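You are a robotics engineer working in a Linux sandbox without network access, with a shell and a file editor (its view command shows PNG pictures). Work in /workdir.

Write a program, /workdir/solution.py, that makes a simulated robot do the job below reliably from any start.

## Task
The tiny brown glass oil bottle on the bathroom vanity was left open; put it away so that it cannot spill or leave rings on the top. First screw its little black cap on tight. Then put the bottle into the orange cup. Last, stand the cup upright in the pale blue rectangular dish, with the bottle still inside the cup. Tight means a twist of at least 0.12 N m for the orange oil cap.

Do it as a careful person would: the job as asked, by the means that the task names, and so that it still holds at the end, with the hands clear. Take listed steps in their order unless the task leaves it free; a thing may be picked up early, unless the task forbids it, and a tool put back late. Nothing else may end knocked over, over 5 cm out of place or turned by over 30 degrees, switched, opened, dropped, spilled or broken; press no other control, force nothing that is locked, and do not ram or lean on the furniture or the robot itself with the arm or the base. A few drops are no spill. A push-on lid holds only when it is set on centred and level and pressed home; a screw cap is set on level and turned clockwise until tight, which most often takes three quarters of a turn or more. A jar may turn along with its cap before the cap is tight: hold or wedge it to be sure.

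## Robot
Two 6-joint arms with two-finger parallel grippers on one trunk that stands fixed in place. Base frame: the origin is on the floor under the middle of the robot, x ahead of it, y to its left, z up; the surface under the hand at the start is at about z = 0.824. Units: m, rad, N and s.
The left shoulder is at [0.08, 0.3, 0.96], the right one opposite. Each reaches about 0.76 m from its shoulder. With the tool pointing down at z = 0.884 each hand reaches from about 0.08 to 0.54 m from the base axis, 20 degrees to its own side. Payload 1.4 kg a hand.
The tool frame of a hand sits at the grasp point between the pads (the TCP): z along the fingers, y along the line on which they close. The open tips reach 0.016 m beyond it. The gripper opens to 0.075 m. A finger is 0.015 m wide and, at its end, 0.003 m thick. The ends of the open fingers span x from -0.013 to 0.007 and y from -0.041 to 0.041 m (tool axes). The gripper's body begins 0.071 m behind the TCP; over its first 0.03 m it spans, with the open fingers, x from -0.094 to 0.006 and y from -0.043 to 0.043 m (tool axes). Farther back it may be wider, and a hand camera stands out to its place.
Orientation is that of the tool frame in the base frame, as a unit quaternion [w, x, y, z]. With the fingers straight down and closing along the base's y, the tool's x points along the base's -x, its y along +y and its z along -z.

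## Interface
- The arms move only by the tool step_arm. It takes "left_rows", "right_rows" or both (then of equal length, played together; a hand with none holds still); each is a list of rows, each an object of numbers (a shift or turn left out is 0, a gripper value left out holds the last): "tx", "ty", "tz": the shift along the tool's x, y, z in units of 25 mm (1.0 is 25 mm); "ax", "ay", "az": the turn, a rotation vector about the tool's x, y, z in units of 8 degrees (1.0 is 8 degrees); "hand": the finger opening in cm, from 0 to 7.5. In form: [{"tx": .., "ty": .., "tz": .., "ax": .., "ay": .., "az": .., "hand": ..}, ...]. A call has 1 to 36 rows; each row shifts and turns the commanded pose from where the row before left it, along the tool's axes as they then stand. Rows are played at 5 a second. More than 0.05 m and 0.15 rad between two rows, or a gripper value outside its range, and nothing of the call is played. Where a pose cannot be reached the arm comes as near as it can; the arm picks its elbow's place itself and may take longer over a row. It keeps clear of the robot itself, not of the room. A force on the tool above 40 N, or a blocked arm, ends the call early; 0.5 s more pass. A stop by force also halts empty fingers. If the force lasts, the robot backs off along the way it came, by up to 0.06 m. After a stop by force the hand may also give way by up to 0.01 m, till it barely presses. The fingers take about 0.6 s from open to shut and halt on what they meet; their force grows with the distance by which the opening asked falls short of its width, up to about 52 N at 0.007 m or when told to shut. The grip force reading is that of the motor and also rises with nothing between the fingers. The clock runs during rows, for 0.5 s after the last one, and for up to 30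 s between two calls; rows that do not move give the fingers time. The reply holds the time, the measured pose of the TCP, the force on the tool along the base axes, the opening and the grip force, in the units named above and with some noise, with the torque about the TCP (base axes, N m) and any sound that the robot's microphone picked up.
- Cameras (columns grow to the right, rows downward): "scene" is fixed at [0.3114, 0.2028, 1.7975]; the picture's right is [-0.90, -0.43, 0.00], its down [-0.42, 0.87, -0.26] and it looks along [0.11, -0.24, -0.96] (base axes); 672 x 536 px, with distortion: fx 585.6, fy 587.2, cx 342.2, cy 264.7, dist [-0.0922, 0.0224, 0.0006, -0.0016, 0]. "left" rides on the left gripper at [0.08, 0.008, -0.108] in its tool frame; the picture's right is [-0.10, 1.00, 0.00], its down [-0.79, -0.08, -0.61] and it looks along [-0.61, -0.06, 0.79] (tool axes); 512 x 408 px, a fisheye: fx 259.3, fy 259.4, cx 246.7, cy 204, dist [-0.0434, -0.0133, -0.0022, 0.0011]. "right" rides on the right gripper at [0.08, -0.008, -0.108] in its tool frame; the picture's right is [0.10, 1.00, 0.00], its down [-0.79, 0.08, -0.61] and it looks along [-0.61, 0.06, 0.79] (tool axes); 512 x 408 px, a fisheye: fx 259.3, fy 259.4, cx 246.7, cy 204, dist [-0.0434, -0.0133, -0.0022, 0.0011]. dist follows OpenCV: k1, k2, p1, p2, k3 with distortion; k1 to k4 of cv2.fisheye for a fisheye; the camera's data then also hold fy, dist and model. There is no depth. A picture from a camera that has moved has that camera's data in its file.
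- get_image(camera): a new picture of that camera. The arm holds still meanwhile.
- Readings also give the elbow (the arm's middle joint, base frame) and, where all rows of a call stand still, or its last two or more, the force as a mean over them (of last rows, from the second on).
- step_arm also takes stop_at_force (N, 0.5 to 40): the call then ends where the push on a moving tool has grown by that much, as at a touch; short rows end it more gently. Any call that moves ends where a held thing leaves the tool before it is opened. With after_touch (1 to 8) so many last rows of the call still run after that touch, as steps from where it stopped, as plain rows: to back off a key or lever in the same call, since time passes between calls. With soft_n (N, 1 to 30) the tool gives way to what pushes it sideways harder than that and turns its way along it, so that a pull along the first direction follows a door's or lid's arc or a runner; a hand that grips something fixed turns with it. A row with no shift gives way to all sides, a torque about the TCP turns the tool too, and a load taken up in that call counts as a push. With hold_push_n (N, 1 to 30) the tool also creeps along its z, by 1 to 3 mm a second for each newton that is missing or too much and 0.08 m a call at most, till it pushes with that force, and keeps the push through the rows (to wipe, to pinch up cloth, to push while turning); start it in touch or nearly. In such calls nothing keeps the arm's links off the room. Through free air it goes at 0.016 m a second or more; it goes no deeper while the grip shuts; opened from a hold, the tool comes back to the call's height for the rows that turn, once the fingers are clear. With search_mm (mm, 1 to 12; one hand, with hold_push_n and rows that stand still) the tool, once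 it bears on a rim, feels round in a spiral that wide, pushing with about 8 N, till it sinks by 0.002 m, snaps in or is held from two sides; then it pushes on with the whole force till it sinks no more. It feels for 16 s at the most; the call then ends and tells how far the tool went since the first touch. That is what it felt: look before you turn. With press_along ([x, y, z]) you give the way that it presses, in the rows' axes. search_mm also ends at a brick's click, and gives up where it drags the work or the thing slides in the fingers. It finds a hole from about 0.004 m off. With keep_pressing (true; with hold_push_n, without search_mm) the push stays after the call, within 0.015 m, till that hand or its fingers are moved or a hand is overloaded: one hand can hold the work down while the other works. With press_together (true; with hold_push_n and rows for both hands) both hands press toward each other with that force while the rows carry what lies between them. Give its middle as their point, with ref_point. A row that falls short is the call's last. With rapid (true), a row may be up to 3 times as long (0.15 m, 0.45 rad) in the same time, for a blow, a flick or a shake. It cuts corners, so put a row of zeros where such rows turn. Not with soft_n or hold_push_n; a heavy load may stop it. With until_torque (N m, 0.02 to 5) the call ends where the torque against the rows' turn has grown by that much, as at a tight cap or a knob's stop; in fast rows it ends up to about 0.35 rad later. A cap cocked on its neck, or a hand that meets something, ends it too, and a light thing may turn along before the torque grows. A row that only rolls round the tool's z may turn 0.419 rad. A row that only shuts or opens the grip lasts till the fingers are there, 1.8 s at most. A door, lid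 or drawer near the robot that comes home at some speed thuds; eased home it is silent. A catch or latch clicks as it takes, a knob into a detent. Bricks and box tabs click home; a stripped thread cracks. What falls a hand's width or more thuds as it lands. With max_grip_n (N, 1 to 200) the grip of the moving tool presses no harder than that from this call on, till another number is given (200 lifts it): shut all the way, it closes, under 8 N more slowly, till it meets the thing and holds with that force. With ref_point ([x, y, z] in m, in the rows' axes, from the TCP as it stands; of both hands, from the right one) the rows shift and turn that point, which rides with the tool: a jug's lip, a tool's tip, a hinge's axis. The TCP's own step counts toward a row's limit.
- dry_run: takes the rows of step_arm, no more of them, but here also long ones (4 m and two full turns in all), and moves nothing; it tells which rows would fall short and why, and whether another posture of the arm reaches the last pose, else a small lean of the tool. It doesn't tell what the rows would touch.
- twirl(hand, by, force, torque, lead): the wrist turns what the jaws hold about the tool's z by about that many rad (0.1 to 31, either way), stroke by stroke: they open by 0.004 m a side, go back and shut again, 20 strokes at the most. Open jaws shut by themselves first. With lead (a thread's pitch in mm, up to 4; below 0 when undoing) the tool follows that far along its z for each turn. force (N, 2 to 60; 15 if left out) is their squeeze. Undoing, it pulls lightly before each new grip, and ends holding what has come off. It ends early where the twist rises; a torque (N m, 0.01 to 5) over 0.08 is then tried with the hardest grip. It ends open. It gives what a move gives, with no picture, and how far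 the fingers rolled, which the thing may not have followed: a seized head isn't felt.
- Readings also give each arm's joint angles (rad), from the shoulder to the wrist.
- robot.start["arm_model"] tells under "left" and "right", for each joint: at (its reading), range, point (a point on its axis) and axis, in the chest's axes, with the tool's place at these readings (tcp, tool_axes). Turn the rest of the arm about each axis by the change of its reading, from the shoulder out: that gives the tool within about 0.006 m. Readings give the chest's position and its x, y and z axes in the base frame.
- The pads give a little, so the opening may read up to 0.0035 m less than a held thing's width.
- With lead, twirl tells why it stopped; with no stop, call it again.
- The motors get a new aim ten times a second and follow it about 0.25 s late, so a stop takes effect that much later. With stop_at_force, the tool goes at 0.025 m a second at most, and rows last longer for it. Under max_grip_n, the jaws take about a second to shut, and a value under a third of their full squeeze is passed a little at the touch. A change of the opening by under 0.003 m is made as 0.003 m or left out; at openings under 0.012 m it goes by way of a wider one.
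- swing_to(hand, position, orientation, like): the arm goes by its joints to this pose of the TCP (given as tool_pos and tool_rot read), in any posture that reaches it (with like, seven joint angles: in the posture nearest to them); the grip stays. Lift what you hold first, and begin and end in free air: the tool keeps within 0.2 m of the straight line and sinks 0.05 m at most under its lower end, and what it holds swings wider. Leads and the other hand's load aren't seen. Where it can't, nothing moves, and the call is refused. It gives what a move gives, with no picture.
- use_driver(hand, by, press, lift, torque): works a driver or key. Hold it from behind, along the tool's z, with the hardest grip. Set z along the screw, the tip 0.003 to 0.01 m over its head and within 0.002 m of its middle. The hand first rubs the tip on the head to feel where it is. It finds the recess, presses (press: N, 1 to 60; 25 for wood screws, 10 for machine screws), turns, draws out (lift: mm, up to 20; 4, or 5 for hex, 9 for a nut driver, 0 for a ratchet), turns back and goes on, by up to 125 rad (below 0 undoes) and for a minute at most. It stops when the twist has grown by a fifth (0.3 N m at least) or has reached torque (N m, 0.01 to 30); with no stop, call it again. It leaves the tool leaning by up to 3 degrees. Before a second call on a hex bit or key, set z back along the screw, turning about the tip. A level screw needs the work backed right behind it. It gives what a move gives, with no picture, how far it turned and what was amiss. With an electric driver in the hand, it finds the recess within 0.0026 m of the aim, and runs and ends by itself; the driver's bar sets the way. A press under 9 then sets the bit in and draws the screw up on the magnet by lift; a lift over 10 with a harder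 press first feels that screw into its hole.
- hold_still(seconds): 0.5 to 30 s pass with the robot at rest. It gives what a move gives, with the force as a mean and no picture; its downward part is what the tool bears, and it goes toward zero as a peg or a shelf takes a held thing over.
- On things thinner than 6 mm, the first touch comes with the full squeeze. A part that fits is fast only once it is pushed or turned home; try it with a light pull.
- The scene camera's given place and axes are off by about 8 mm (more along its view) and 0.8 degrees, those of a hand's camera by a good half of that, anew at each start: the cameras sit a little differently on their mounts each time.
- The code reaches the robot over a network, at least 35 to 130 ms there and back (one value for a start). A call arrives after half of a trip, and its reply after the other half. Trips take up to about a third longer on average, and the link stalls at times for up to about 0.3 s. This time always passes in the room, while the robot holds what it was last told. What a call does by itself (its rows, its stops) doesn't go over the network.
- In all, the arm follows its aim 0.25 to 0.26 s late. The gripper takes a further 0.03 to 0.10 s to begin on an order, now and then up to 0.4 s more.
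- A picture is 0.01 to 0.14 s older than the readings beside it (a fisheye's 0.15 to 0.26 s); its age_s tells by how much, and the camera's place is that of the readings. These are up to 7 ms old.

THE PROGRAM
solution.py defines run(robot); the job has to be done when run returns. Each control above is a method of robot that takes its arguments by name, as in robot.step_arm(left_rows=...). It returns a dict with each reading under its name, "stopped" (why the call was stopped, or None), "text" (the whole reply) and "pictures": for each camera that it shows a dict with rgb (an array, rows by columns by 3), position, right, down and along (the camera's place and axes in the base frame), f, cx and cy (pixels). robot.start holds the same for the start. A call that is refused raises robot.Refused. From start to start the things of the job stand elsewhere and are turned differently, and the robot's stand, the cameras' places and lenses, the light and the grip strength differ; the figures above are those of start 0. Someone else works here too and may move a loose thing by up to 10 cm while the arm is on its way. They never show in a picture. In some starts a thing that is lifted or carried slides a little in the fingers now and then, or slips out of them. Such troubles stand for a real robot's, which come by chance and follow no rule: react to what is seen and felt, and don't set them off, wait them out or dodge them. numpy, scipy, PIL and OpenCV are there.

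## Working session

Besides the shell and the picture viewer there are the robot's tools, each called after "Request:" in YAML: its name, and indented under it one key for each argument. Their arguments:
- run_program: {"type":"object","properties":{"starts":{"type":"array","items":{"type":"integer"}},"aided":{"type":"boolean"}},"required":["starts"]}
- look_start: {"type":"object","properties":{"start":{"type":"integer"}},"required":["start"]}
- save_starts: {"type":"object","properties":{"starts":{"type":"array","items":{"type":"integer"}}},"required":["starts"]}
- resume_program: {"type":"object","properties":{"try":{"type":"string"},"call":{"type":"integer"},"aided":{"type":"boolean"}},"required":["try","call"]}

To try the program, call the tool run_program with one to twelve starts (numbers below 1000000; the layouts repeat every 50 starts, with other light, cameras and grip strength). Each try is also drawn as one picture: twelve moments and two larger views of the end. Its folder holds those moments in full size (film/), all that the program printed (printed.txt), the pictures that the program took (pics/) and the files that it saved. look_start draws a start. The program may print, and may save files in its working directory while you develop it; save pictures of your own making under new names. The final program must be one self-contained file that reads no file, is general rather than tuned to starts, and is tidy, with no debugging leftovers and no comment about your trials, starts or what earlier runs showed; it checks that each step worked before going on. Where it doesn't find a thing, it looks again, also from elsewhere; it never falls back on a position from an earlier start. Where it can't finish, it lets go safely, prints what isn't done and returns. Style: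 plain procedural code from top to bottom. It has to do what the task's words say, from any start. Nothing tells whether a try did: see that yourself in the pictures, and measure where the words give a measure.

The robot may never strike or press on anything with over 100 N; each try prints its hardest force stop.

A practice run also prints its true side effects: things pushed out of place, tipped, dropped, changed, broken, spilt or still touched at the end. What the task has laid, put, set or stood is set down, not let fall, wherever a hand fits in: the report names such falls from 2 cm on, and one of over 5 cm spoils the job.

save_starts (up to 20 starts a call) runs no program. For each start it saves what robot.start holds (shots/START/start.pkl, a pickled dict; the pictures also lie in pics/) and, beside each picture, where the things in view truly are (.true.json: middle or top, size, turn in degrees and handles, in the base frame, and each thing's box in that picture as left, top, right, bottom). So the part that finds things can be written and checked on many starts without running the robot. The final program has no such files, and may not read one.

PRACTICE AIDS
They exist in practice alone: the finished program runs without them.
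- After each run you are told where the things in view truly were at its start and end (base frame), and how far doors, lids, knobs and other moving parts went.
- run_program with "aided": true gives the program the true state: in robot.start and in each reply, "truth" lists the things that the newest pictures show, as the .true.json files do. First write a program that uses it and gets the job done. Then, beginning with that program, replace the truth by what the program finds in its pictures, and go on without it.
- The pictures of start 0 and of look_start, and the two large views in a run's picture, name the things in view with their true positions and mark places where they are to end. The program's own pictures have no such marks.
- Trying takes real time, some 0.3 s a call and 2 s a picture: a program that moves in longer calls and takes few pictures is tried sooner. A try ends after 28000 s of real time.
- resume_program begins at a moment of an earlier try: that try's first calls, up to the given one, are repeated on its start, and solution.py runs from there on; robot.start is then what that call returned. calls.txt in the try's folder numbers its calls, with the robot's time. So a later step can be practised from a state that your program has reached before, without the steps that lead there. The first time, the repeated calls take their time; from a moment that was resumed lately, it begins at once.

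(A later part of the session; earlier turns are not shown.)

```bash
cd /workdir; cat src/a_base.py src/b_see.py
```

```text
"""Cap the oil bottle, put it into the orange cup and stand the cup in the blue dish."""
import functools

import cv2
import numpy as np
from scipy.ndimage import gaussian_filter, map_coordinates
from scipy.spatial import ConvexHull
from scipy.spatial.transform import Rotation

MM = 0.001
DEG = np.pi / 180
UP = np.array([0.0, 0.0, 1.0])
HANDS = ("left", "right")
JOINTS = [0, 1, 3, 4, 5, 6]
TOP = 0.829

S = {}


# ---------------------------------------------------------------- geometry
# A pose is a pair (position, rotation matrix).

def unit(v):
    return v / (np.linalg.norm(v, axis=-1, keepdims=True) + 1e-12)


def turn(v):
    """Rotation matrix of a rotation vector."""
    return cv2.Rodrigues(np.asarray(v, float))[0]


def turn_of(R):
    """Rotation vector of a rotation matrix."""
    return Rotation.from_matrix(R).as_rotvec()


def compose(a, b):
    return a[0] + a[1] @ b[0], a[1] @ b[1]


def inverse(a):
    return -a[1].T @ a[0], a[1].T


def apply(pose, points):
    return points @ pose[1].T + pose[0]


def shifted(pose, by):
    return pose[0] + np.asarray(by, float), pose[1]


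def turned_about(pose, point, vector):
    R = turn(vector)
    return point + R @ (pose[0] - point), R @ pose[1]


def difference(a, b):
    """Shift and turn, in base axes, that lead from pose b to pose a."""
    return np.r_[a[0] - b[0], turn_of(a[1] @ b[1].T)]


def between(a, b, t):
    d = difference(b, a) * t
    return a[0] + d[:3], turn(d[3:]) @ a[1]


def heading(angle):
    return np.array([np.cos(angle), np.sin(angle), 0.0])


def bearing(v):
    return np.arctan2(v[1], v[0])


def tool_at(point, axes, depth):
    """The tool's pose with these axes that has this point between its pads, depth beyond the TCP."""
    return point - axes[:, 2] * depth, axes


def flat_distance(a, b):
    return float(np.linalg.norm((a - b)[:2]))


def leaning(azimuth, tilt):
    """Tool axes with the fingers tilted from straight down toward azimuth, closing level."""
    return turn(UP * azimuth) @ turn([0, -tilt, 0]) @ np.diag([-1.0, 1.0, -1.0])


def azimuth_of(pose):
    return bearing(pose[1][:, 2] - pose[1][:, 0])


def tilt_of(pose):
    return np.arccos(-pose[1][2, 2])


# ---------------------------------------------------------------- shapes
# A shape is a list of convex parts, each given by its corners.

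def lathe(profile):
    a = np.linspace(0, 2 * np.pi, 48, endpoint=False)
    return np.vstack([np.c_[r * np.cos(a), r * np.sin(a), np.full(48, h)] for r, h in profile]) * MM


def slab(levels):
    return np.array([[x, y, z] for xs, ys, z in levels for x in xs for y in ys], float) * MM


SHAPES = {
    "cap": [lathe([(9.1, 0), (9.1, 15.0), (8.3, 15.8)])],
    "bottle": [lathe([(11.8, 0), (13.6, 2), (13.6, 40), (12.4, 42.7), (7, 49.2)]),
               lathe([(6.9, 49), (6.9, 52)]), lathe([(6, 51), (6, 60)])],
    "cup": [lathe([(26.9, 0), (27.8, 1.5), (33.4, 85.1)])],
}
DISH = np.array([65, 45, 20]) * MM
LABEL_TOP = 37 * MM
NECK_TOP = 60 * MM
CAP_SEAT = 50.5 * MM
CUP_FLOOR = 6 * MM
CUP_MOUTH = 31.5 * MM
DISH_FLOOR = 7 * MM
DISH_CELL = 3 * MM


def radius(name):
    return max(part[:, 0].max() for part in S["shape"][name])


def height(name):
    return max(part[:, 2].max() for part in S["shape"][name])


# What a hand's camera sees of a finger's edge: tool x, distance from the pad, tool z.
FINGER_EDGE = np.array([[-39.75, 0, -35.81], [-17.52, 0, -1.12], [-4.15, 0, 14.11], [6.08, 0, 13.99],
                        [6.15, 2.55, 14.84], [7.32, 6.75, -13.87], [8.74, 20.35, -50.32]]) * MM


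def hand_shape(opening):
    """The fingers, the gripper's body, its motors and the camera on its stalk, in tool axes."""
    levels = [((-6, 6.5), 2.6, 15), ((-28, 7.3), 7, -14), ((-47, 8), 17, -38), ((-66, 8), 22, -50), ((-94, 8), 26, -58)]
    parts = [slab([(xs, (side * opening / MM / 2, side * (opening / MM / 2 + thick)), z)
                   for xs, thick, z in levels[i:i + 2]]) for side in (-1, 1) for i in range(4)]
    wide = max(43, opening / MM / 2 + 27)
    boxes = [((-94, 7), (-wide, wide), -57, -72), ((-94, 6), (-43, 43), -72, -88), ((-94, -76), (-20, 20), -88, -110),
             ((-78, -10), (-34, 34), -88, -190), ((-12, 72), (-14, 14), -116, -130), ((69, 101), (-22, 22), -105, -139)]
    return parts + [slab([(xs, ys, near), (xs, ys, far)]) for xs, ys, near, far in boxes]


# ---------------------------------------------------------------- arms

def read_pose(hand):
    w, x, y, z = S["now"][hand + "_tool_rot"]
    return np.array(S["now"][hand + "_tool_pos"]), Rotation.from_quat([x, y, z, w]).as_matrix()


def read_joints(hand):
    return np.array(S["now"][hand + "_joint angles"])[JOINTS]


def opening(hand):
    return S["now"][hand + "_width"]


def load_arm(start, hand):
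    model = start["arm_model"][hand]
    chest = np.array(start["chest position"]), np.array(start["chest axes"]).T
    axes = Rotation.from_matrix(np.array(model["tool_axes"]).T).as_matrix()
    return {"at": np.array(model["at"])[JOINTS], "range": np.array(model["range"])[JOINTS],
            "points": apply(chest, np.array(model["point"])[JOINTS]),
            "axes": unit(np.array(model["axis"])[JOINTS]) @ chest[1].T,
            "tool": compose(chest, (np.array(model["tcp"]), axes))}


def chain(hand, q):
    """The tool's pose at joint angles q, with a point on each joint's axis and that axis."""
    arm = S["arm"][hand]
    frame, points, axes = (np.zeros(3), np.eye(3)), [], []
    for point, axis, angle in zip(arm["points"], arm["axes"], q - arm["at"]):
        points.append(apply(frame, point))
        axes.append(frame[1] @ axis)
        frame = turned_about(frame, points[-1], axes[-1] * angle)
    return compose(frame, arm["tool"]), np.array(points), np.array(axes)


def solve_joints(hand, pose, q=None):
    """Joint angles that give this pose with the elbow up, or None."""
    arm = S["arm"][hand]
    low, high = arm["range"][:, 0] - 0.1, arm["range"][:, 1] + 0.1
    low[2] = 0.25
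    q = arm["at"] if q is None else q
    for _ in range(25):
        tool, points, axes = chain(hand, q)
        error = difference(pose, tool) * [1, 1, 1, 0.2, 0.2, 0.2]
        if np.linalg.norm(error) < 2e-5:
            return q
        J = np.vstack([np.cross(axes, tool[0] - points).T, 0.2 * axes.T])
        step = J.T @ np.linalg.solve(J @ J.T + 1e-5 * np.eye(6), error)
        q, before = np.clip(q + step * min(1, 0.5 / np.abs(step).max()), low, high), q
        if np.abs(q - before).max() < 1e-5:
            break
    return None


def reachable(hand, pose):
    """Whether the arm takes this true pose with some room left in every joint, and its wrist clear of the chest."""
    q = solve_joints(hand, pose)
    if q is None:
        return False
    wrist = chain(hand, q)[1][3]
    if wrist[0] < 0.18 and wrist[2] < 1.02:
        return False
    q, limits = q - value(("zero", hand)), S["arm"][hand]["range"]
    return bool(np.all(q > limits[:, 0] + 0.08) and np.all(q < limits[:, 1] - 0.08) and q[2] > 0.45)


def shoulder(hand):
    return S["arm"][hand]["points"][0]


# ---------------------------------------------------------------- belief
# One Gaussian holds what is unknown: how the joints and cameras differ from their readings,
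# and where the things are. A thing's pose is kept in the base frame or in the hand that holds it.

def add_unknown(name, spread, mean=0.0):
    n, k = len(S["x"]), len(spread)
    S["slot"][name] = slice(n, n + k)
    S["x"] = np.r_[S["x"], np.zeros(k) + mean]
    S["P"] = np.pad(S["P"], (0, k))
    S["P"][n:, n:] = np.diag(np.square(spread))


def reset_unknown(name, mean, spread):
    s = S["slot"][name]
    S["x"][s] = mean
    S["P"][s, :] = S["P"][:, s] = 0
    S["P"][s, s] = np.diag(np.square(spread))


def loosen(name, spread):
    s = S["slot"][name]
    S["P"][s, s] += np.diag(np.square(spread))


def value(name, x=None):
    return (S["x"] if x is None else x)[S["slot"][name]]


PLAY = np.array([0.13, 0.08, 0.1, 0.12, 0.14, 0.14]) * DEG
BACKLASH = np.array([0.18, 0.0, 0.04, 0.08, 0.1, 0.05]) * DEG


def posture(hand, q, side):
    """What the errors of an arm depend on: its joints' axes, their load and the side of their play."""
    tool, points, axes = chain(hand, q)
    weights = [(points[2], 2, 15.0), (points[3], 3, 10.0), ((points[5] + tool[0]) / 2, 6, 10.0)]
    load = sum(weight * (np.cross(at - points, -UP) * axes).sum(1) * (np.arange(6) < last)
               for at, last, weight in weights)
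    return {"q": q, "points": points, "axes": axes, "load": load, "side": side}


def joint_errors(hand, stance, x=None):
    sag = np.r_[0, value(("sag", hand), x), 0, 0] * (stance["load"] - [0, 6, 3.5, 0.4, 0, 0])
    return value(("zero", hand), x) + value(("play", hand), x) + sag - BACKLASH * stance["side"]


def note_posture(hand):
    """Follows the joints: each one that has moved has a new place within its play."""
    q, old = read_joints(hand), S["stance"][hand]
    moved = q - old["q"]
    keep = np.exp(-np.maximum(np.abs(moved) - 0.001, 0) / 0.03)
    s = S["slot"]["play", hand]
    S["x"][s] *= keep
    S["P"][s, :] *= keep[:, None]
    S["P"][:, s] *= keep
    loosen(("play", hand), PLAY * np.sqrt(1 - keep ** 2))
    S["stance"][hand] = posture(hand, q, np.clip(old["side"] + moved / 0.004, -1, 1))


def tool_pose(hand, x=None, read=None):
    """Where the tool truly is."""
    stance = S["stance"][hand]
    pose = read or S["read"][hand]
    for point, axis, error in list(zip(stance["points"], stance["axes"], joint_errors(hand, stance, x)))[::-1]:
        pose = turned_about(pose, point, axis * error)
    return pose


def as_read(hand, pose):
    """The reading that the tool will have when it truly is at this pose."""
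    q = solve_joints(hand, pose, S["stance"][hand]["q"])
    stance = S["stance"][hand] if q is None else posture(hand, q, S["stance"][hand]["side"])
    for point, axis, error in list(zip(stance["points"], stance["axes"], joint_errors(hand, stance)))[::-1]:
        pose = turned_about(pose, point, -axis * error)
    return pose


def local_pose(name, x=None):
    v = value(name, x)
    return v[:3].copy(), turn(v[3:]) @ S["axes"][name]


def thing_pose(name, x=None):
    holder = S["holder"][name]
    return compose(tool_pose(holder, x), local_pose(name, x)) if holder else local_pose(name, x)


def place_of(name):
    return thing_pose(name)[0]


def slopes(pose_at):
    """How a pose shifts and turns with each unknown."""
    x, (p, R) = S["x"], pose_at(S["x"])
    J = np.zeros((6, len(x)))
    for i, step in enumerate(np.eye(len(x)) * 1e-6):
        p2, R2 = pose_at(x + step)
        M = R2 @ R.T
        J[:, i] = np.r_[p2 - p, M[2, 1], M[0, 2], M[1, 0]] / 1e-6
    return J


def hand_over(name, holder):
    """From now on the thing rides with this hand (None: it stays where it is)."""
    def local(x):
        pose = thing_pose(name, x)
        return compose(inverse(tool_pose(holder, x)), pose) if holder else pose
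    s, (p, R) = S["slot"][name], local(S["x"])
    F = np.eye(len(S["x"]))
    F[s] = slopes(local)
    S["P"] = F @ S["P"] @ F.T
    S["x"][s], S["axes"][name], S["holder"][name] = np.r_[p, 0, 0, 0], R, holder
    loosen(name, [1e-4] * 6)


def stand_at(name, place, spread, floor=TOP):
    """Believes the thing to stand upright at about this place."""
    S["holder"][name], S["axes"][name] = None, np.eye(3)
    reset_unknown(name, [place[0], place[1], floor, 0, 0, 0],
                  [spread, spread, 0.2 * MM if floor == TOP else 2 * MM] + [0.1 * DEG] * 3)
    S["known"].add(name)


def learn(J, error, spread):
    """Takes in a linear measurement of the unknowns."""
    gain = S["P"] @ J.T @ np.linalg.inv(J @ S["P"] @ J.T + np.diag(np.square(spread)))
    S["x"] = S["x"] + gain @ error
    S["P"] = S["P"] - gain @ J @ S["P"]
    S["P"] = (S["P"] + S["P"].T) / 2


def begin(robot):
    start = robot.start
    S.clear()
    S.update(robot=robot, now=start, x=np.zeros(0), P=np.zeros((0, 0)), slot={}, axes={}, holder={},
             known=set(), arm={}, stance={}, read={}, aim={}, mount={}, white={}, rays={}, vanity=None, dish=None,
             shape=dict(SHAPES), loose=set(SHAPES), grip={}, taken_from={}, done=set(), turned=0.0)
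    for hand in HANDS:
        S["arm"][hand] = load_arm(start, hand)
        S["stance"][hand] = posture(hand, read_joints(hand), np.zeros(6))
        S["read"][hand] = S["aim"][hand] = read_pose(hand)
        S["mount"][hand] = compose(inverse(read_pose(hand)), stated_pose(start["pictures"][hand]))
        add_unknown(("zero", hand), np.array([0.6, 0.8, 1.2, 1.5, 1.8, 2.0]) * DEG)
        add_unknown(("sag", hand), np.array([0.08, 0.15, 0.3]) * DEG, np.array([0.02, 0.2, 0.2]) * DEG)
        add_unknown(("play", hand), PLAY)
        add_unknown(("camera", hand), [4 * MM, 4 * MM, 8 * MM] + [0.35 * DEG] * 3)
    add_unknown(("camera", "scene"), [7 * MM, 7 * MM, 14 * MM] + [0.7 * DEG] * 3)
    for name in SHAPES:
        add_unknown(name, [1.0] * 6)
        S["holder"][name], S["axes"][name] = None, np.eye(3)


# ---------------------------------------------------------------- cameras

def stated_pose(picture):
    axes = np.array([picture["right"], picture["down"], picture["along"]]).T
    return np.array(picture["position"]), Rotation.from_matrix(axes).as_matrix()


def camera_pose(view, x=None):
    name = view["camera"]
    v = value(("camera", name), x)
    pose = compose(tool_pose(name, x), S["mount"][name]) if name in HANDS else stated_pose(view)
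    return compose(pose, (v[:3], turn(v[3:])))


def bend(angle, k):
    a2 = angle * angle
    return angle * (1 + a2 * (k[0] + a2 * (k[1] + a2 * (k[2] + a2 * k[3]))))


def project(view, camera, points):
    """Pixels of points given in the frame in which the camera has this pose."""
    v, k = (points - camera[0]) @ camera[1], view["dist"]
    if view["model"] == "fisheye":
        r = np.hypot(v[..., 0], v[..., 1]) + 1e-12
        scale = bend(np.minimum(np.arctan2(r, v[..., 2]), 1.7), k) / r
        u, w = v[..., 0] * scale, v[..., 1] * scale
    else:
        depth = np.maximum(v[..., 2], 0.02)
        a, b = v[..., 0] / depth, v[..., 1] / depth
        r2 = np.minimum(a * a + b * b, 1.5)
        scale = 1 + r2 * (k[0] + r2 * (k[1] + r2 * k[4]))
        u = a * scale + 2 * k[2] * a * b + k[3] * (r2 + 2 * a * a)
        w = b * scale + k[2] * (r2 + 2 * b * b) + 2 * k[3] * a * b
    return np.stack([view["f"] * u + view["cx"], view["fy"] * w + view["cy"]], -1)


def fisheye_rays(view):
    """The line of sight of each pixel, in the camera's axes."""
    if view["camera"] not in S["rays"]:
        rows, columns = np.indices(view["lit"].shape)
        u, w = (columns - view["cx"]) / view["f"], (rows - view["cy"]) / view["fy"]
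        r, angles = np.hypot(u, w) + 1e-9, np.linspace(0, 1.5, 100)
        angle = np.interp(r, bend(angles, view["dist"]), angles)
        S["rays"][view["camera"]] = np.stack([u / r * np.sin(angle), w / r * np.sin(angle), np.cos(angle)], -1)
    return S["rays"][view["camera"]]


def take_view(camera):
< truncated lines 421-506 >
...     for j, other in enumerate(polygons) if j != i) for u, v in polygons[i]]
            outlines[i] = points[free], ways[free]
    return np.vstack([o[0] for o in outlines]), np.vstack([o[1] for o in outlines])


def finger_outline(hand):
    points, ways = [], []
    for side in (-1, 1):
        edge = (FINGER_EDGE + [0, opening(hand) / 2, 0]) * [1, side, 1]
        for a, b, n in zip(edge, edge[1:], (8, 10, 3, 2, 14, 14)):
            points += [a + (b - a) * (i + 0.5) / n for i in range(n)]
            ways += [unit(b - a) * side] * n
    return np.array(points), np.array(ways)


def outline_of(view, name, camera, most=1000):
    """Points on the outline, the way it runs there and how far each can be trusted."""
    if name == "fingers":
        points, ways = finger_outline(view["camera"])
    else:
        points, ways = shape_outline(view, camera, S["shape"][name])
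    holder = S["holder"].get(name)
    if holder and name != "cup" and (holder != view["camera"] or S["grip"][holder] is GRIPS["body"]):
        low, high = S["grip"][holder]["bare"]
        bare = (points[:, 2] > low) & (points[:, 2] < high)
        if bare.sum() > 4:
            points, ways = points[bare], ways[bare]
    keep = slice(None, None, max(1, len(points) // most))
    trust = np.where((points[:, 2] < LABEL_TOP) & (name == "bottle"), 0.2, 1.0)
    return points[keep], ways[keep], trust[keep]


def paint(view, camera, parts):
    mask = np.zeros(view["lit"].shape, np.uint8)
    for part in parts:
        if ((part - camera[0]) @ camera[1][:, 2]).max() > 0.01:
            pixels = project(view, camera, part_outline(part, camera[0], 0.02)[0])
            cv2.fillPoly(mask, [np.round(np.clip(pixels, -2000, 2000)).astype(np.int32)], 1)
    return mask


def grown(mask, by):
    return cv2.dilate(mask, cv2.getStructuringElement(cv2.MORPH_ELLIPSE, (2 * by + 1, 2 * by + 1))) > 0


def covered(view, name, x):
    """The pixels where the hands hide this thing, or the vanity's edge does for a camera that hangs below it."""
    camera, mask = camera_pose(view, x), ~view["lit"]
    for hand in HANDS:
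        own = hand == view["camera"]
        if own or hand != S["holder"].get(name) or name == "cup" or view["camera"] == "scene":
            parts = hand_shape(opening(hand))[:10 if own else None]
            mask = mask | grown(paint(view, compose(inverse(tool_pose(hand, x)), camera), parts), 2 if own else 4)
        if view["camera"] == "scene":
            joints = S["stance"][hand]["points"]
            block = slab([((-45, 45), (-45, 45), z) for z in (-45, 45)])
            mask = mask | (paint(view, camera, [np.vstack([a + block, b + block]) for a, b in zip(joints, joints[1:])]) > 0)
    below = TOP + 4 * MM - camera[0][2]
    if below > 0:
        eye, axes = compose(inverse(S["vanity"]), camera)
        rays = fisheye_rays(view) @ axes.T
        crossing = eye[:2] + rays[..., :2] * below / np.maximum(rays[..., 2:], 1e-3)
        mask = mask | (rays[..., 2] < 0) | (crossing.min(-1) > -4 * MM)
    return mask


def clear_pixels(view, name, x=None):
    """Where the outline of this thing, or of the fingers, can show."""
    camera = camera_pose(view, x)
    hidden = ~view["lit"] if name == "fingers" else covered(view, name, x)
    for other in S["known"] - {name}:
        pose = thing_pose(other, x)
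        if other == "cup" and name in S["known"]:
            place = thing_pose(name, x)[0]
            if flat_distance(place, camera[0]) < flat_distance(pose[0], camera[0]) - radius("cup"):
                continue
        hidden = hidden | grown(paint(view, compose(inverse(pose), camera), S["shape"][other]), 2)
    return (~hidden).astype(np.uint8)


def seen_from(view, name, x=None):
    """The camera's pose in the frame of a thing, or in that of its own tool for the fingers."""
    frame = tool_pose(view["camera"], x) if name == "fingers" else thing_pose(name, x)
    return compose(inverse(frame), camera_pose(view, x))


def pixel_slopes(view, camera, points):
    """How the pixels of these points move as the camera shifts and turns."""
    pixels = project(view, camera, points)
    return np.stack([(project(view, (camera[0] + e[:3], turn(e[3:]) @ camera[1]), points) - pixels) / 1e-6
                     for e in np.eye(6) * 1e-6], -1)


def outline_score(view, name, pixels, normals, trust, clear, least_visible=0.3):
    """The share of the visible outline that the picture bears out."""
    gap = normals * (2.5 if name == "cup" else 1.8)
    weight = sample(clear, pixels) * trust
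    fits = contrast(name, sample(view["colour"], pixels - gap), sample(view["colour"], pixels + gap))
    return (fits * weight).sum(-1) / np.maximum(weight.sum(-1), least_visible * trust.sum())


def find_edges(view, name, pixels, normals, reach):
    """How far along each normal the thing's edge lies, and how sure that is."""
    steps = np.arange(-reach - 2, reach + 2.01, 0.5)
    along = pixels[:, None] + normals[:, None] * steps[:, None]
    raw, colour = sample(view["raw"], along), sample(view["colour"], along)
    slope = np.linalg.norm(raw[:, 2:] - raw[:, :-2], axis=2)
    fits = contrast(name, colour[:, :-8], colour[:, 8:])
    best = np.argmax(slope[:, 3:-3] * fits * np.exp(-0.5 * (steps[4:-4] / reach) ** 2), axis=1)
    rows = np.arange(len(best))
    near = best[:, None] + np.arange(7)
    peak = slope[rows, best + 3]
    weights = np.maximum(slope[rows[:, None], near] - 0.3 * peak[:, None], 0) + 1e-9
    return (weights * steps[near + 1]).sum(1) / weights.sum(1), fits[rows, best] * ramp(peak, 4, 25)


def rough_match(view, name, J, x, P):
    """Slides the outline over the picture, as far as it is in doubt, and pulls x to the best fit."""
    camera, clear = seen_from(view, name, x), clear_pixels(view, name, x)
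    points, ways, trust = outline_of(view, name, camera, 60)
    pixels, normals = pixels_and_normals(view, camera, points, ways)
    moves = pixel_slopes(view, camera, points) @ J
    middle = pixels - pixels.mean(0)
    H = np.vstack([moves.mean(0), np.einsum("ij,ijk->k", middle, moves) / (middle ** 2).sum()])
    spread = np.sqrt(np.diag(H @ P @ H.T))
    size = np.sqrt((middle ** 2).sum(1).mean())
    spans = np.minimum(3.5 * spread * [1, 1, size] + [3, 3, 0], [60, 60, 0.25 * size])
    grids = [np.arange(-(span // 1.5), span // 1.5 + 1) * 1.5 for span in spans]
    tries = np.stack(np.meshgrid(*grids), -1).reshape(-1, 3) / [1, 1, size]
    scores = np.concatenate([outline_score(view, name, pixels + part[:, None, :2] + middle * part[:, None, 2:],
                                           normals, trust, clear)
                             for part in np.array_split(tries, len(tries) // 3000 + 1)])
    scores -= 0.006 * ((tries / (spread + [1, 1, 1 / size])) ** 2).sum(1)
    if scores.max() < 0.25:
        return x, P
    gain = P @ H.T @ np.linalg.inv(H @ P @ H.T + np.diag([1.0, 1.0, 2 / size ** 2]))
    return x + gain @ tries[np.argmax(scores)], P - gain @ H @ P


def fit_outlines(view, names, J):
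    """The belief that best explains the edges of these things; how well each fits, and how much of it shows."""
    x, P, n = S["x"], S["P"], len(S["x"])
    for name in names:
        x, P = rough_match(view, name, J[name], x, P)
    slack = np.tile([0.25, 0.2, 0.2] if view["camera"] in HANDS else [0.6, 1.0, 1.0], len(names))
    prior = np.diag(np.r_[np.zeros(n), slack ** -2.0])
    prior[:n, :n] = np.linalg.inv(S["P"])
    state, mean = np.r_[x, 0 * slack], np.r_[S["x"], 0 * slack]
    for reach in (4, 3, 2, 2):
        rows, offsets, weights, shares = [], [], [], []
        for i, name in enumerate(names):
            camera = seen_from(view, name, state[:n])
            points, ways, trust = outline_of(view, name, camera)
            pixels, normals = pixels_and_normals(view, camera, points, ways)
            visible = trust * sample(clear_pixels(view, name, state[:n]), pixels)
            offset, sure = find_edges(view, name, pixels, normals, reach)
            A = np.zeros((len(points), len(state)))
            A[:, :n] = np.einsum("ij,ijk->ik", normals, pixel_slopes(view, camera, points)) @ J[name]
            A[:, n + 3 * i:n + 3 * i + 3] = np.c_[np.ones(len(points)), normals]
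            rows.append(A)
            offsets.append(offset - A[:, n:] @ state[n:])
            weights.append(visible * sure ** 2 * min(0.5, 40 / len(points)) / 0.35 ** 2)
            shares.append((visible / trust.sum(), sure))
        A, offset, weight = np.vstack(rows), np.concatenate(offsets), np.concatenate(weights)
        step = np.zeros(len(state))
        for tolerance in (0.6, 0.4, 0.3, 0.3, 0.3):
            w = weight / (1 + ((offset - A @ step) / (tolerance * reach)) ** 2) ** 2
            information = prior + A.T @ (A * w[:, None])
            step = np.linalg.solve(information, A.T @ (w * offset) - prior @ (state - mean))
        state = state + step
    fits = {}
    for name, A, offset, (visible, sure) in zip(names, rows, offsets, shares):
        good = visible * (sure > 0.3) * (np.abs(offset - A @ step) < 1.0)
        fits[name] = good.sum() / (visible.sum() + 1e-9), visible.sum()
    return state[:n], np.linalg.inv(information)[:n, :n], fits


LEAST_FIT = {"fingers": 0.3, "cup": 0.5, "bottle": 0.4, "cap": 0.55}


def share_in_view(view, name):
    camera = seen_from(view, name)
    points, _, trust = outline_of(view, name, camera)
    return np.average(sample(clear_pixels(view, name), project(view, camera, points)), weights=trust)


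def study(view):
    """Corrects the belief by one picture. For each thing in view it tells whether it is where it was thought."""
    names = ["fingers"] if view["camera"] in HANDS else []
    names += [name for name in ("cup", "bottle", "cap") if name in S["known"] and share_in_view(view, name) > 0.25]
    J = {name: slopes(lambda x: seen_from(view, name, x)) for name in names}
    found = {}
    while names:
        x, P, fits = fit_outlines(view, names, J)
        worst = min(names, key=lambda name: fits[name][0] / LEAST_FIT[name] * (fits[name][1] > 0.2))
        if fits[worst][0] >= LEAST_FIT[worst] and fits[worst][1] > 0.2:
            S["x"], S["P"] = x, (P + P.T) / 2
            break
        if fits[worst][1] > 0.2:
            found[worst] = False
        names.remove(worst)
    found.update({name: True for name in names})
    return found


# ---------------------------------------------------------------- finding things
# The vanity's frame lies on its near right corner, with x into the top and y along the front edge.

def grid(xs, ys, z=0.0):
    x, y = np.meshgrid(xs, ys, indexing="ij")
    return np.stack([x, y, np.full_like(x, z)], -1)


def best_edge(view, origin, angles, offsets, span):
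    """The straight line, given by its normal's bearing and its offset, with the bright top on its far side."""
    level = np.log(view["colour"].max(-1) + 10)
    bright, best = np.percentile(level, 90), (-1, 0, 0)
    for angle in angles:
        frame = origin, turn(UP * angle)
        seen = sample(level, project(view, camera_pose(view), apply(frame, grid(offsets, span))))
        step = (seen[4:] - seen[:-4]) * (seen[:-4] > 0)
        scores = (np.sqrt(ramp(step, 0.1, 1.0)) * ramp(seen[4:], bright - 0.45, bright - 0.25)).mean(1)
        best = max(best, (scores.max(), angle, offsets[2 + np.argmax(scores)]))
    return best


def find_vanity(view):
    ahead = np.array([0.5, 0, TOP])
    offsets, span = np.arange(-0.35, 0.15, 0.003), np.arange(-0.3, 0.3, 0.005)
    _, angle, _ = best_edge(view, ahead, np.arange(-90, 90, 1.5) * DEG, offsets, span)
    _, angle, offset = best_edge(view, ahead, angle + np.arange(-1.5, 1.6, 0.25) * DEG, offsets, span)
    front = ahead + heading(angle) * offset
    _, side, offset = best_edge(view, front, [angle + np.pi / 2], np.arange(-0.5, 0.1, 0.003), np.arange(-0.3, 0, 0.005))
    S["vanity"] = front + heading(side) * offset, turn(UP * angle)


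def on_ledge(points):
    """Whether these points lie over the part of the top that runs round the front and right of the basin."""
    x, y, _ = np.moveaxis(apply(inverse(S["vanity"]), points), -1, 0)
    return (x > 0) & (y > 0) & (y < 0.65) & (x < np.where(y < 0.14, 0.34, 0.16))


def search(view, name, near=None):
    """The place on the top where the outline of this thing fits the picture best, and how well."""
    camera, clear = camera_pose(view), clear_pixels(view, name)
    hints = grown((likeness(name, view["colour"]) > 0.4) * clear, 12 if name == "cup" else 3)
    offsets = grid(np.arange(-14, 15, 2), np.arange(-14, 15, 2)).reshape(-1, 3) * MM @ S["vanity"][1].T
    cells = apply(S["vanity"], grid(np.arange(0.015, 0.25, 0.03), np.arange(0.015, 0.65, 0.03))).reshape(-1, 3)
    if near is not None:
        cells = cells[np.linalg.norm(cells - near, axis=1) < 0.14]
    best, place = 0.0, None
    for cell in cells[on_ledge(cells)]:
        eye = shifted(camera, -cell)
        if sample(hints, project(view, eye, offsets + UP * 0.7 * height(name))).any():
            points, ways, trust = outline_of(view, name, eye, 40)
            pixels, normals = pixels_and_normals(view, eye, points + offsets[:, None], ways)
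            scores = outline_score(view, name, pixels, normals, trust, clear, 0.65)
            if scores.max() > best:
                best, place = scores.max(), cell + offsets[np.argmax(scores)]
    return place, best


def dish_scores(view, points, angles):
    """How well a rectangle of the dish's size, at each of these points and turns, covers the blue patch."""
    pixels = project(view, camera_pose(view), points + UP * 0.8 * DISH[2])
    clear = sample(clear_pixels(view, "dish"), pixels).astype(np.float32)
    blue = (clear * likeness("dish", sample(view["colour"], pixels))).astype(np.float32)
    scores = []
    for angle in angles:
        beyond = (np.abs(grid(*[np.arange(-32, 33) * DISH_CELL] * 2) @ turn(UP * angle))[..., :2] - DISH[:2]).max(-1)
        inside = ramp(-beyond, -DISH_CELL / 2, DISH_CELL / 2)
        rim = (1 - inside) * (beyond < 12 * MM)
        visible = cv2.filter2D(clear, -1, inside / inside.sum())
        scores.append(cv2.filter2D(blue, -1, (inside - rim) / inside.sum()) + 0.5 * (1 - visible))
    return np.array(scores)


def find_dish(view):
    """Keeps the dish where it was thought while that fits the picture. Tells whether it was found elsewhere."""
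    points = apply(S["vanity"], grid(np.arange(-0.1, 0.45, DISH_CELL), np.arange(-0.1, 0.7, DISH_CELL)))
    angles = np.arange(0, np.pi, 5 * DEG)
    scores = dish_scores(view, points, angles) * on_ledge(points)
    best = np.unravel_index(np.argmax(scores), scores.shape)
    if S["dish"]:
        steps = np.arange(-36, 37) * DISH_CELL
        if dish_scores(view, apply(S["dish"], grid(steps, steps)), [0])[0, 35:38, 35:38].max() > scores[best] - 0.05:
            return False
    if scores[best] < 0.6:
        return False
    S["dish"] = points[best[1:]], S["vanity"][1] @ turn(UP * angles[best[0]])
    return True
```

```bash
cd /workdir; sed -n 355,372p src/a_base.py; sed -n 1,80p src/b_see.py; cat src/c_move.py src/d_look.py
```

```text
    S.update(robot=robot, now=start, x=np.zeros(0), P=np.zeros((0, 0)), slot={}, axes={}, holder={},
             known=set(), arm={}, stance={}, read={}, aim={}, mount={}, white={}, rays={}, vanity=None, dish=None,
             shape=dict(SHAPES), loose=set(SHAPES), grip={}, taken_from={}, done=set(), turned=0.0)
    for hand in HANDS:
        S["arm"][hand] = load_arm(start, hand)
        S["stance"][hand] = posture(hand, read_joints(hand), np.zeros(6))
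        S["read"][hand] = S["aim"][hand] = read_pose(hand)
        S["mount"][hand] = compose(inverse(read_pose(hand)), stated_pose(start["pictures"][hand]))
        add_unknown(("zero", hand), np.array([0.6, 0.8, 1.2, 1.5, 1.8, 2.0]) * DEG)
        add_unknown(("sag", hand), np.array([0.08, 0.15, 0.3]) * DEG, np.array([0.02, 0.2, 0.2]) * DEG)
        add_unknown(("play", hand), PLAY)
        add_unknown(("camera", hand), [4 * MM, 4 * MM, 8 * MM] + [0.35 * DEG] * 3)
    add_unknown(("camera", "scene"), [7 * MM, 7 * MM, 14 * MM] + [0.7 * DEG] * 3)
    for name in SHAPES:
        add_unknown(name, [1.0] * 6)
        S["holder"][name], S["axes"][name] = None, np.eye(3)


# ---------------------------------------------------------------- cameras

def stated_pose(picture):
    axes = np.array([picture["right"], picture["down"], picture["along"]]).T
    return np.array(picture["position"]), Rotation.from_matrix(axes).as_matrix()


def camera_pose(view, x=None):
    name = view["camera"]
    v = value(("camera", name), x)
    pose = compose(tool_pose(name, x), S["mount"][name]) if name in HANDS else stated_pose(view)
    return compose(pose, (v[:3], turn(v[3:])))


def bend(angle, k):
    a2 = angle * angle
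    return angle * (1 + a2 * (k[0] + a2 * (k[1] + a2 * (k[2] + a2 * k[3]))))


def project(view, camera, points):
    """Pixels of points given in the frame in which the camera has this pose."""
    v, k = (points - camera[0]) @ camera[1], view["dist"]
    if view["model"] == "fisheye":
        r = np.hypot(v[..., 0], v[..., 1]) + 1e-12
        scale = bend(np.minimum(np.arctan2(r, v[..., 2]), 1.7), k) / r
        u, w = v[..., 0] * scale, v[..., 1] * scale
    else:
        depth = np.maximum(v[..., 2], 0.02)
        a, b = v[..., 0] / depth, v[..., 1] / depth
        r2 = np.minimum(a * a + b * b, 1.5)
        scale = 1 + r2 * (k[0] + r2 * (k[1] + r2 * k[4]))
        u = a * scale + 2 * k[2] * a * b + k[3] * (r2 + 2 * a * a)
        w = b * scale + k[2] * (r2 + 2 * b * b) + 2 * k[3] * a * b
    return np.stack([view["f"] * u + view["cx"], view["fy"] * w + view["cy"]], -1)


def fisheye_rays(view):
    """The line of sight of each pixel, in the camera's axes."""
    if view["camera"] not in S["rays"]:
        rows, columns = np.indices(view["lit"].shape)
        u, w = (columns - view["cx"]) / view["f"], (rows - view["cy"]) / view["fy"]
        r, angles = np.hypot(u, w) + 1e-9, np.linspace(0, 1.5, 100)
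        angle = np.interp(r, bend(angles, view["dist"]), angles)
        S["rays"][view["camera"]] = np.stack([u / r * np.sin(angle), w / r * np.sin(angle), np.cos(angle)], -1)
    return S["rays"][view["camera"]]


def take_view(camera):
    """A new picture, with its colours set against those of the vanity's top."""
    view = dict(S["robot"].get_image(camera=camera)["pictures"][camera], camera=camera)
    if camera in HANDS:
        S["read"][camera] = compose(stated_pose(view), inverse(S["mount"][camera]))
    view["raw"] = np.asarray(view["rgb"], np.float32)
    view["lit"] = cv2.erode((cv2.blur(view["raw"].max(2), (5, 5)) > 4).astype(np.uint8), np.ones((7, 7), np.uint8),
                            borderType=cv2.BORDER_CONSTANT, borderValue=0) > 0
    if camera not in S["white"]:
        S["white"][camera] = top_colour(view)
    view["colour"] = cv2.GaussianBlur(view["raw"], (0, 0), 0.6) / S["white"][camera]
    return view


def top_colour(view):
    """The tint of the bright, warm pixels, which are mostly the vanity's top."""
    pixels = cv2.blur(view["raw"], (5, 5))[::3, ::3].reshape(-1, 3)
    pixels = pixels[(pixels.max(1) < 250) & (pixels[:, 0] > 1.04 * pixels[:, 2])]
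    level = pixels.mean(1)
    colour = np.median(pixels[level > np.percentile(level, 80)], axis=0)
    return colour / colour.mean()


def sample(image, pixels):
    at = [pixels[..., 1], pixels[..., 0]]
    if image.ndim == 2:
        return map_coordinates(image, at, order=0)
    return np.stack([map_coordinates(image[..., c], at, order=1, mode="nearest") for c in range(3)], -1)


def ramp(v, low, high):
    return np.clip((v - low) / (high - low), 0, 1)

# ---------------------------------------------------------------- moving

class Trouble(Exception):
    """A step did not go as planned."""


def take_reply(reply):
    S["now"] = reply
    for hand in HANDS:
        S["read"][hand] = read_pose(hand)
        note_posture(hand)
    return reply


def play(hand, rows, **options):
    """Plays these rows. Tells why they ended early, if they did."""
    for i in range(0, len(rows), 36):
        reply = take_reply(S["robot"].step_arm(**{hand + "_rows": rows[i:i + 36]}, **options))
        if reply["stopped"] or "out of reach" in reply["text"]:
            S["aim"][hand] = read_pose(hand)
            return reply["stopped"] or "out of reach"
    return None


def command(hand, aims, step=0.025, swing=0.12, **options):
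    """Leads the commanded pose through these aims, by so much a row at the most."""
    rows, start = [], S["aim"][hand]
    for aim in aims:
        d = difference(aim, start)
        n = int(max(np.linalg.norm(d[:3]) / step, np.linalg.norm(d[3:]) / swing)) + 1
        for i in range(n):
            R = between(start, aim, i / n)[1]
            numbers = np.r_[d[:3] @ R / 0.025, d[3:] @ R / (8 * DEG)] / n
            rows.append(dict(zip(("tx", "ty", "tz", "ax", "ay", "az"), map(float, numbers))))
        start = aim
    S["aim"][hand] = start
    return play(hand, rows, **options)


def go(hand, *poses, **options):
    """Moves the tool through these true poses."""
    stop = command(hand, [as_read(hand, pose) for pose in poses], **options)
    if stop:
        raise Trouble(f"the {hand} hand was stopped on its way ({stop})")


TREMOR = np.array([16, 28, -28, 28, 28, 14]) * 1e-3
STIFFNESS = np.array([80.0, 80.0, 80.0, 10.0, 10.0, 10.0])


def joint_effects(hand):
    """How the tool shifts and turns with each joint."""
    tool, points, axes = chain(hand, read_joints(hand))
    return np.vstack([np.cross(axes, tool[0] - points).T, axes.T])


def ease(hand, shift, twist=0 * UP):
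    """Shifts and turns the command with a fading tremor, which frees the joints from their friction."""
    tremor, rows = joint_effects(hand) @ TREMOR, np.clip(np.linalg.norm(twist) / 0.025, 5, 12)
    start, aims = S["aim"][hand], []
    for i in range(1, 15):
        d = np.r_[shift, twist] * min(1, i / rows) + tremor * (1 - i / 14) * (-1) ** i
        aims.append((start[0] + d[:3], turn(d[3:]) @ start[1]))
    stop = command(hand, aims, step=0.048, swing=0.148)
    S["stance"][hand]["side"] = np.zeros(6)
    if stop:
        raise Trouble(f"the {hand} hand was stopped ({stop})")


def ease_to(hand, pose, press=0.0):
    """Eases the tool toward this true pose, at which it is to press down with so many newtons."""
    S["stance"][hand]["side"], J = np.zeros(6), joint_effects(hand)
    error = difference(as_read(hand, pose), S["aim"][hand]) - press * J @ (J[2] / STIFFNESS)
    ease(hand, error[:3], error[3:])


def settle(hand, pose, within=1.2 * MM, tries=4):
    """Eases the tool on through free air until it truly is at this pose."""
    pushed = np.zeros(3)
    for _ in range(tries):
        error = difference(pose, tool_pose(hand))
        if np.linalg.norm(error[:3] * [1, 1, 0.6]) < within and np.linalg.norm(error[3:]) < 1.2 * DEG:
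            break
        ease_to(hand, pose)
        pushed += S["aim"][hand][0] - read_pose(hand)[0]
        if np.linalg.norm(pushed) > 0.022:
            raise Trouble(f"the {hand} hand is held up by something")
        S["aim"][hand] = between(S["aim"][hand], read_pose(hand), 0.7)


def set_fingers(hand, width, force=None):
    options = {} if force is None else {"max_grip_n": force}
    play(hand, [{"hand": float(np.clip(width, 0, 0.075) * 100)}, {}, {}], **options)


# ---------------------------------------------------------------- keeping clear

def spread_over(part, spacing):
    """A lattice of points through a part that has eight corners."""
    block = part.reshape(2, 2, 2, 3)
    for axis in range(3):
        low, high = block.take([0], axis), block.take([1], axis)
        steps = np.linspace(0, 1, int(np.linalg.norm(high - low, axis=-1).max() / spacing) + 2)
        block = np.concatenate([low + (high - low) * t for t in steps], axis)
    return block


@functools.lru_cache
def hand_model(width_mm):
    """Points that fill the hand at this opening, points along its edges and its parts' faces, in tool axes."""
    parts, edges = hand_shape(width_mm * MM), []
    for part in parts:
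        block = spread_over(part, 0.005)
        ends = sum((i == 0) | (i == i.max()) for i in np.indices(block.shape[:3]))
        edges.append(block[ends > 1])
    return {"fill": np.vstack([spread_over(part, 0.012).reshape(-1, 3) for part in parts]), "edges": np.vstack(edges),
            "faces": np.array([ConvexHull(part).equations for part in parts])}


def least_gap(beyond):
    """The least distance to a convex body, given how far each point lies beyond each of its faces."""
    return (np.linalg.norm(np.maximum(beyond, 0), axis=1) + np.minimum(beyond.max(1), 0)).min()


def gaps_to_things(points, ignore=()):
    """How near these points come to the cap, the bottle, the cup and the dish."""
    gaps = np.ones(4)
    for i, name in enumerate(SHAPES):
        if name in S["known"] and name not in ignore:
            v = points - place_of(name)
            gaps[i] = least_gap(np.c_[np.hypot(v[:, 0], v[:, 1]) - radius(name), v[:, 2] - height(name)])
    if S["dish"] and "dish" not in ignore:
        gaps[3] = least_gap(np.abs(apply(inverse(S["dish"]), points)) - DISH)
    return gaps


def gap_between_hands(first, second):
    """The distance between two hands, each given by its pose and opening."""
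    gaps = [0.05]
    for (pose, width), (other, other_width) in ((first, second), (second, first)):
        points = apply(compose(inverse(other), pose), hand_model(round(width / MM))["edges"])
        points = points[(np.abs(points - [0, 0, -0.09]) < [0.14, 0.1, 0.14]).all(1)]
        if len(points):
            faces = hand_model(round(other_width / MM))["faces"]
            gaps.append((faces[..., :3] @ points.T + faces[..., 3:]).max(1).min())
    return min(gaps)


def clearances(hand, pose, width, ignore=(), partner=None):
    """How near the hand, at this pose and opening, and its load come to the things, the vanity and the other hand."""
    fill, other = hand_model(round(width / MM))["fill"], HANDS[hand == "left"]
    held = [name for name in S["holder"] if S["holder"][name] == hand]
    load = [apply(local_pose(name), S["shape"][name][0][::2]) for name in held]
    behind_tips = apply(compose(inverse(S["vanity"]), pose), fill[fill[:, 2] < -0.02])
    return np.r_[gaps_to_things(apply(pose, np.vstack([fill, *load])), [*ignore, *held]),
                 least_gap(behind_tips * [-1, -1, 1]),
                 gap_between_hands((pose, width), partner or (tool_pose(other), opening(other)))]


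MARGINS = np.array([16, 22, 22, 12, 12, 18]) * MM


def passable(hand, path, care):
    """Whether the hand can follow this path and keep its distance; near the ends it may stay as close as it is there."""
    width = opening(hand)
    ends = [(pose, clearances(hand, pose, width) - 2 * MM) for pose in (path[0], path[-1])]
    if not all(reachable(hand, pose) for pose in path[1:-1]):
        return False
    for a, b in zip(path, path[1:]):
        d = difference(b, a)
        n = int(max(np.linalg.norm(d[:3]) / 0.015, np.linalg.norm(d[3:]) / 0.12)) + 1
        for i in range(1, n + 1):
            pose, needed, nearest = between(a, b, i / n), care * MARGINS, 1.0
            for end, gaps in ends:
                away = np.linalg.norm(difference(pose, end) * [1, 1, 0, 0.12, 0.12, 0.12])
                needed = np.minimum(needed, gaps + 0.2 * care * max(0, away - 0.05))
                nearest = min(nearest, away + abs(pose[0][2] - end[0][2]))
            if np.any(clearances(hand, pose, width) < needed) or i % 2 and nearest > 0.02 and not reachable(hand, pose):
                return False
    return True


def parked(hand):
    side = 1 if hand == "left" else -1
    return np.array([0.29 + 0.04 * side, 0.29 * side, TOP + 0.16]), leaning(-side * 10 * DEG, 20 * DEG)


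def plain_paths(hand, start, goal, least):
    """Ways that go up, across and down, the low ones first."""
    aside = parked(hand)[0], leaning(azimuth_of(parked(hand)), tilt_of(start))
    paths = []
    for via in ([], [aside if hand in S["grip"] else parked(hand)]):
        for level in [least] + [level for level in (0.07, 0.1, 0.13, 0.16, 0.2) if level > least]:
            over_start, over_goal = ([shifted(pose, UP * (TOP + level - pose[0][2]))] if pose[0][2] < TOP + level else []
                                     for pose in (start, goal))
            paths.append([start, *over_start, *via, *over_goal, goal])
    return paths


def detours(start, goal):
    """Ways through two poses picked by chance, ever farther off the straight line."""
    chance = np.random.default_rng(0)
    return [[start, *[shifted(between(start, goal, t), chance.uniform([-1, -1, 0], [0.5, 1, 1.2]) * reach)
                      for t in (chance.uniform(0, 0.3), chance.uniform(0.6, 1))], goal]
            for reach in np.linspace(0.04, 0.16, 120)]


def travel(hand, goal, least=0.0, **options):
    """Moves the hand to goal by a free way, if it can with its TCP at least so high over the top in between."""
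    start = tool_pose(hand)
    plain, others = plain_paths(hand, start, goal, least), detours(start, goal)
    for paths, care in ((plain, 1.0), (plain, 0.7), (others, 0.8), (plain + others, 0.4)):
        for path in paths:
            if passable(hand, path, care):
                return go(hand, *path[1:], **options)
    raise Trouble(f"the {hand} hand has no free way")


# ---------------------------------------------------------------- looking

def look(camera):
    """Corrects the belief by a new picture and seeks what is missing.

    Gives the things that it shows in their places, and those that it shows to have been moved.
    """
    view = take_view(camera)
    found, moved = study(view), set()
    for name in ("cup", "bottle", "cap"):
        if name in S["loose"] and not found.get(name) and (name in found or name not in S["known"]):
            old = place_of(name) if name in S["known"] else None
            S["known"].discard(name)
            place, score = search(view, name, old) if name != "cap" or "bottle" in S["known"] else (None, 0)
            if score > 0.6 and (old is None or flat_distance(place, old) > 4 * MM):
                stand_at(name, place, 0.03)
                found[name] = refine(view, name)
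                moved.add(name)
            elif old is not None:
                S["known"].add(name)
    if camera == "scene" and find_dish(view):
        moved.add("dish")
    return {name for name in found if found[name]}, moved


def refine(view, name):
    """Fits one newly found thing to the picture."""
    x, P, fits = fit_outlines(view, [name], {name: slopes(lambda x: seen_from(view, name, x))})
    if fits[name][0] < LEAST_FIT[name]:
        S["known"].discard(name)
        return False
    S["x"], S["P"] = x, (P + P.T) / 2
    return True


def view_from(hand, target, swing, tilt, distance):
    """Looks at a point with a hand's camera, from so far round from the line to the shoulder."""
    axes = leaning(bearing(target - shoulder(hand)) + swing * DEG, tilt * DEG)
    sight = axes @ turn([0, -0.4, 0]) @ UP
    for extra in (0, 0.03, 0.06, 0.1):
        pose = target - sight * (distance + extra) - axes @ S["mount"][hand][0], axes
        if reachable(hand, pose) and clearances(hand, pose, opening(hand)).min() > 0.035 and pose[0][2] > TOP + 0.08:
            travel(hand, pose)
            return look(hand)[0]
    return set()


def park(hand):
    if np.linalg.norm(tool_pose(hand)[0] - parked(hand)[0]) > 0.02:
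        travel(hand, parked(hand))


def locate(*names):
    """Makes sure that these things are found, looking from above and then along the top with the hands."""
    free = [hand for hand in HANDS if hand not in S["holder"].values()]
    for hand in free:
        park(hand)
    S["known"] -= S["loose"].intersection(names) - look("scene")[0]
    for hand, along, swing, tilt in [("left", 0.45, 0, 25), ("left", 0.2, 0, 25), ("right", 0.12, 0, 20),
                                     ("left", 0.45, -25, 45), ("left", 0.25, 25, 45), ("right", 0.25, -20, 45)]:
        if hand in free and not S["known"].issuperset(names):
            view_from(hand, apply(S["vanity"], np.array([0.06, along, 0.02])), swing, tilt, 0.28)
            park(hand)
    for name in names:
        if name not in S["known"]:
            raise Trouble(f"the {name} is not to be seen standing on the top")


def survey():
    """Finds the things and looks at them from several sides, which also shows how far the arms are off."""
    find_vanity(take_view("scene"))
    for hand in HANDS:
        go(hand, shifted(tool_pose(hand), UP * max(0, TOP + 0.15 - tool_pose(hand)[0][2])), parked(hand))
    find_vanity(take_view("scene"))
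    locate("cup", "bottle")
    for hand, views in (("left", [("cup", 0, 25, 0.25), ("bottle", -8, 20, 0.24), ("cup", -15, 50, 0.24)]),
                        ("right", [("bottle", 0, 15, 0.22), ("bottle", -20, 40, 0.24), ("bottle", 8, 45, 0.2)])):
        for name, swing, tilt, distance in views:
            if name in S["known"]:
                view_from(hand, place_of(name) + UP * 0.03, swing, tilt, distance)
        park(hand)
    view = take_view("scene")
    find_vanity(view)
    S["dish"] = None
    find_dish(view)
    S["done"].add("things found")
```

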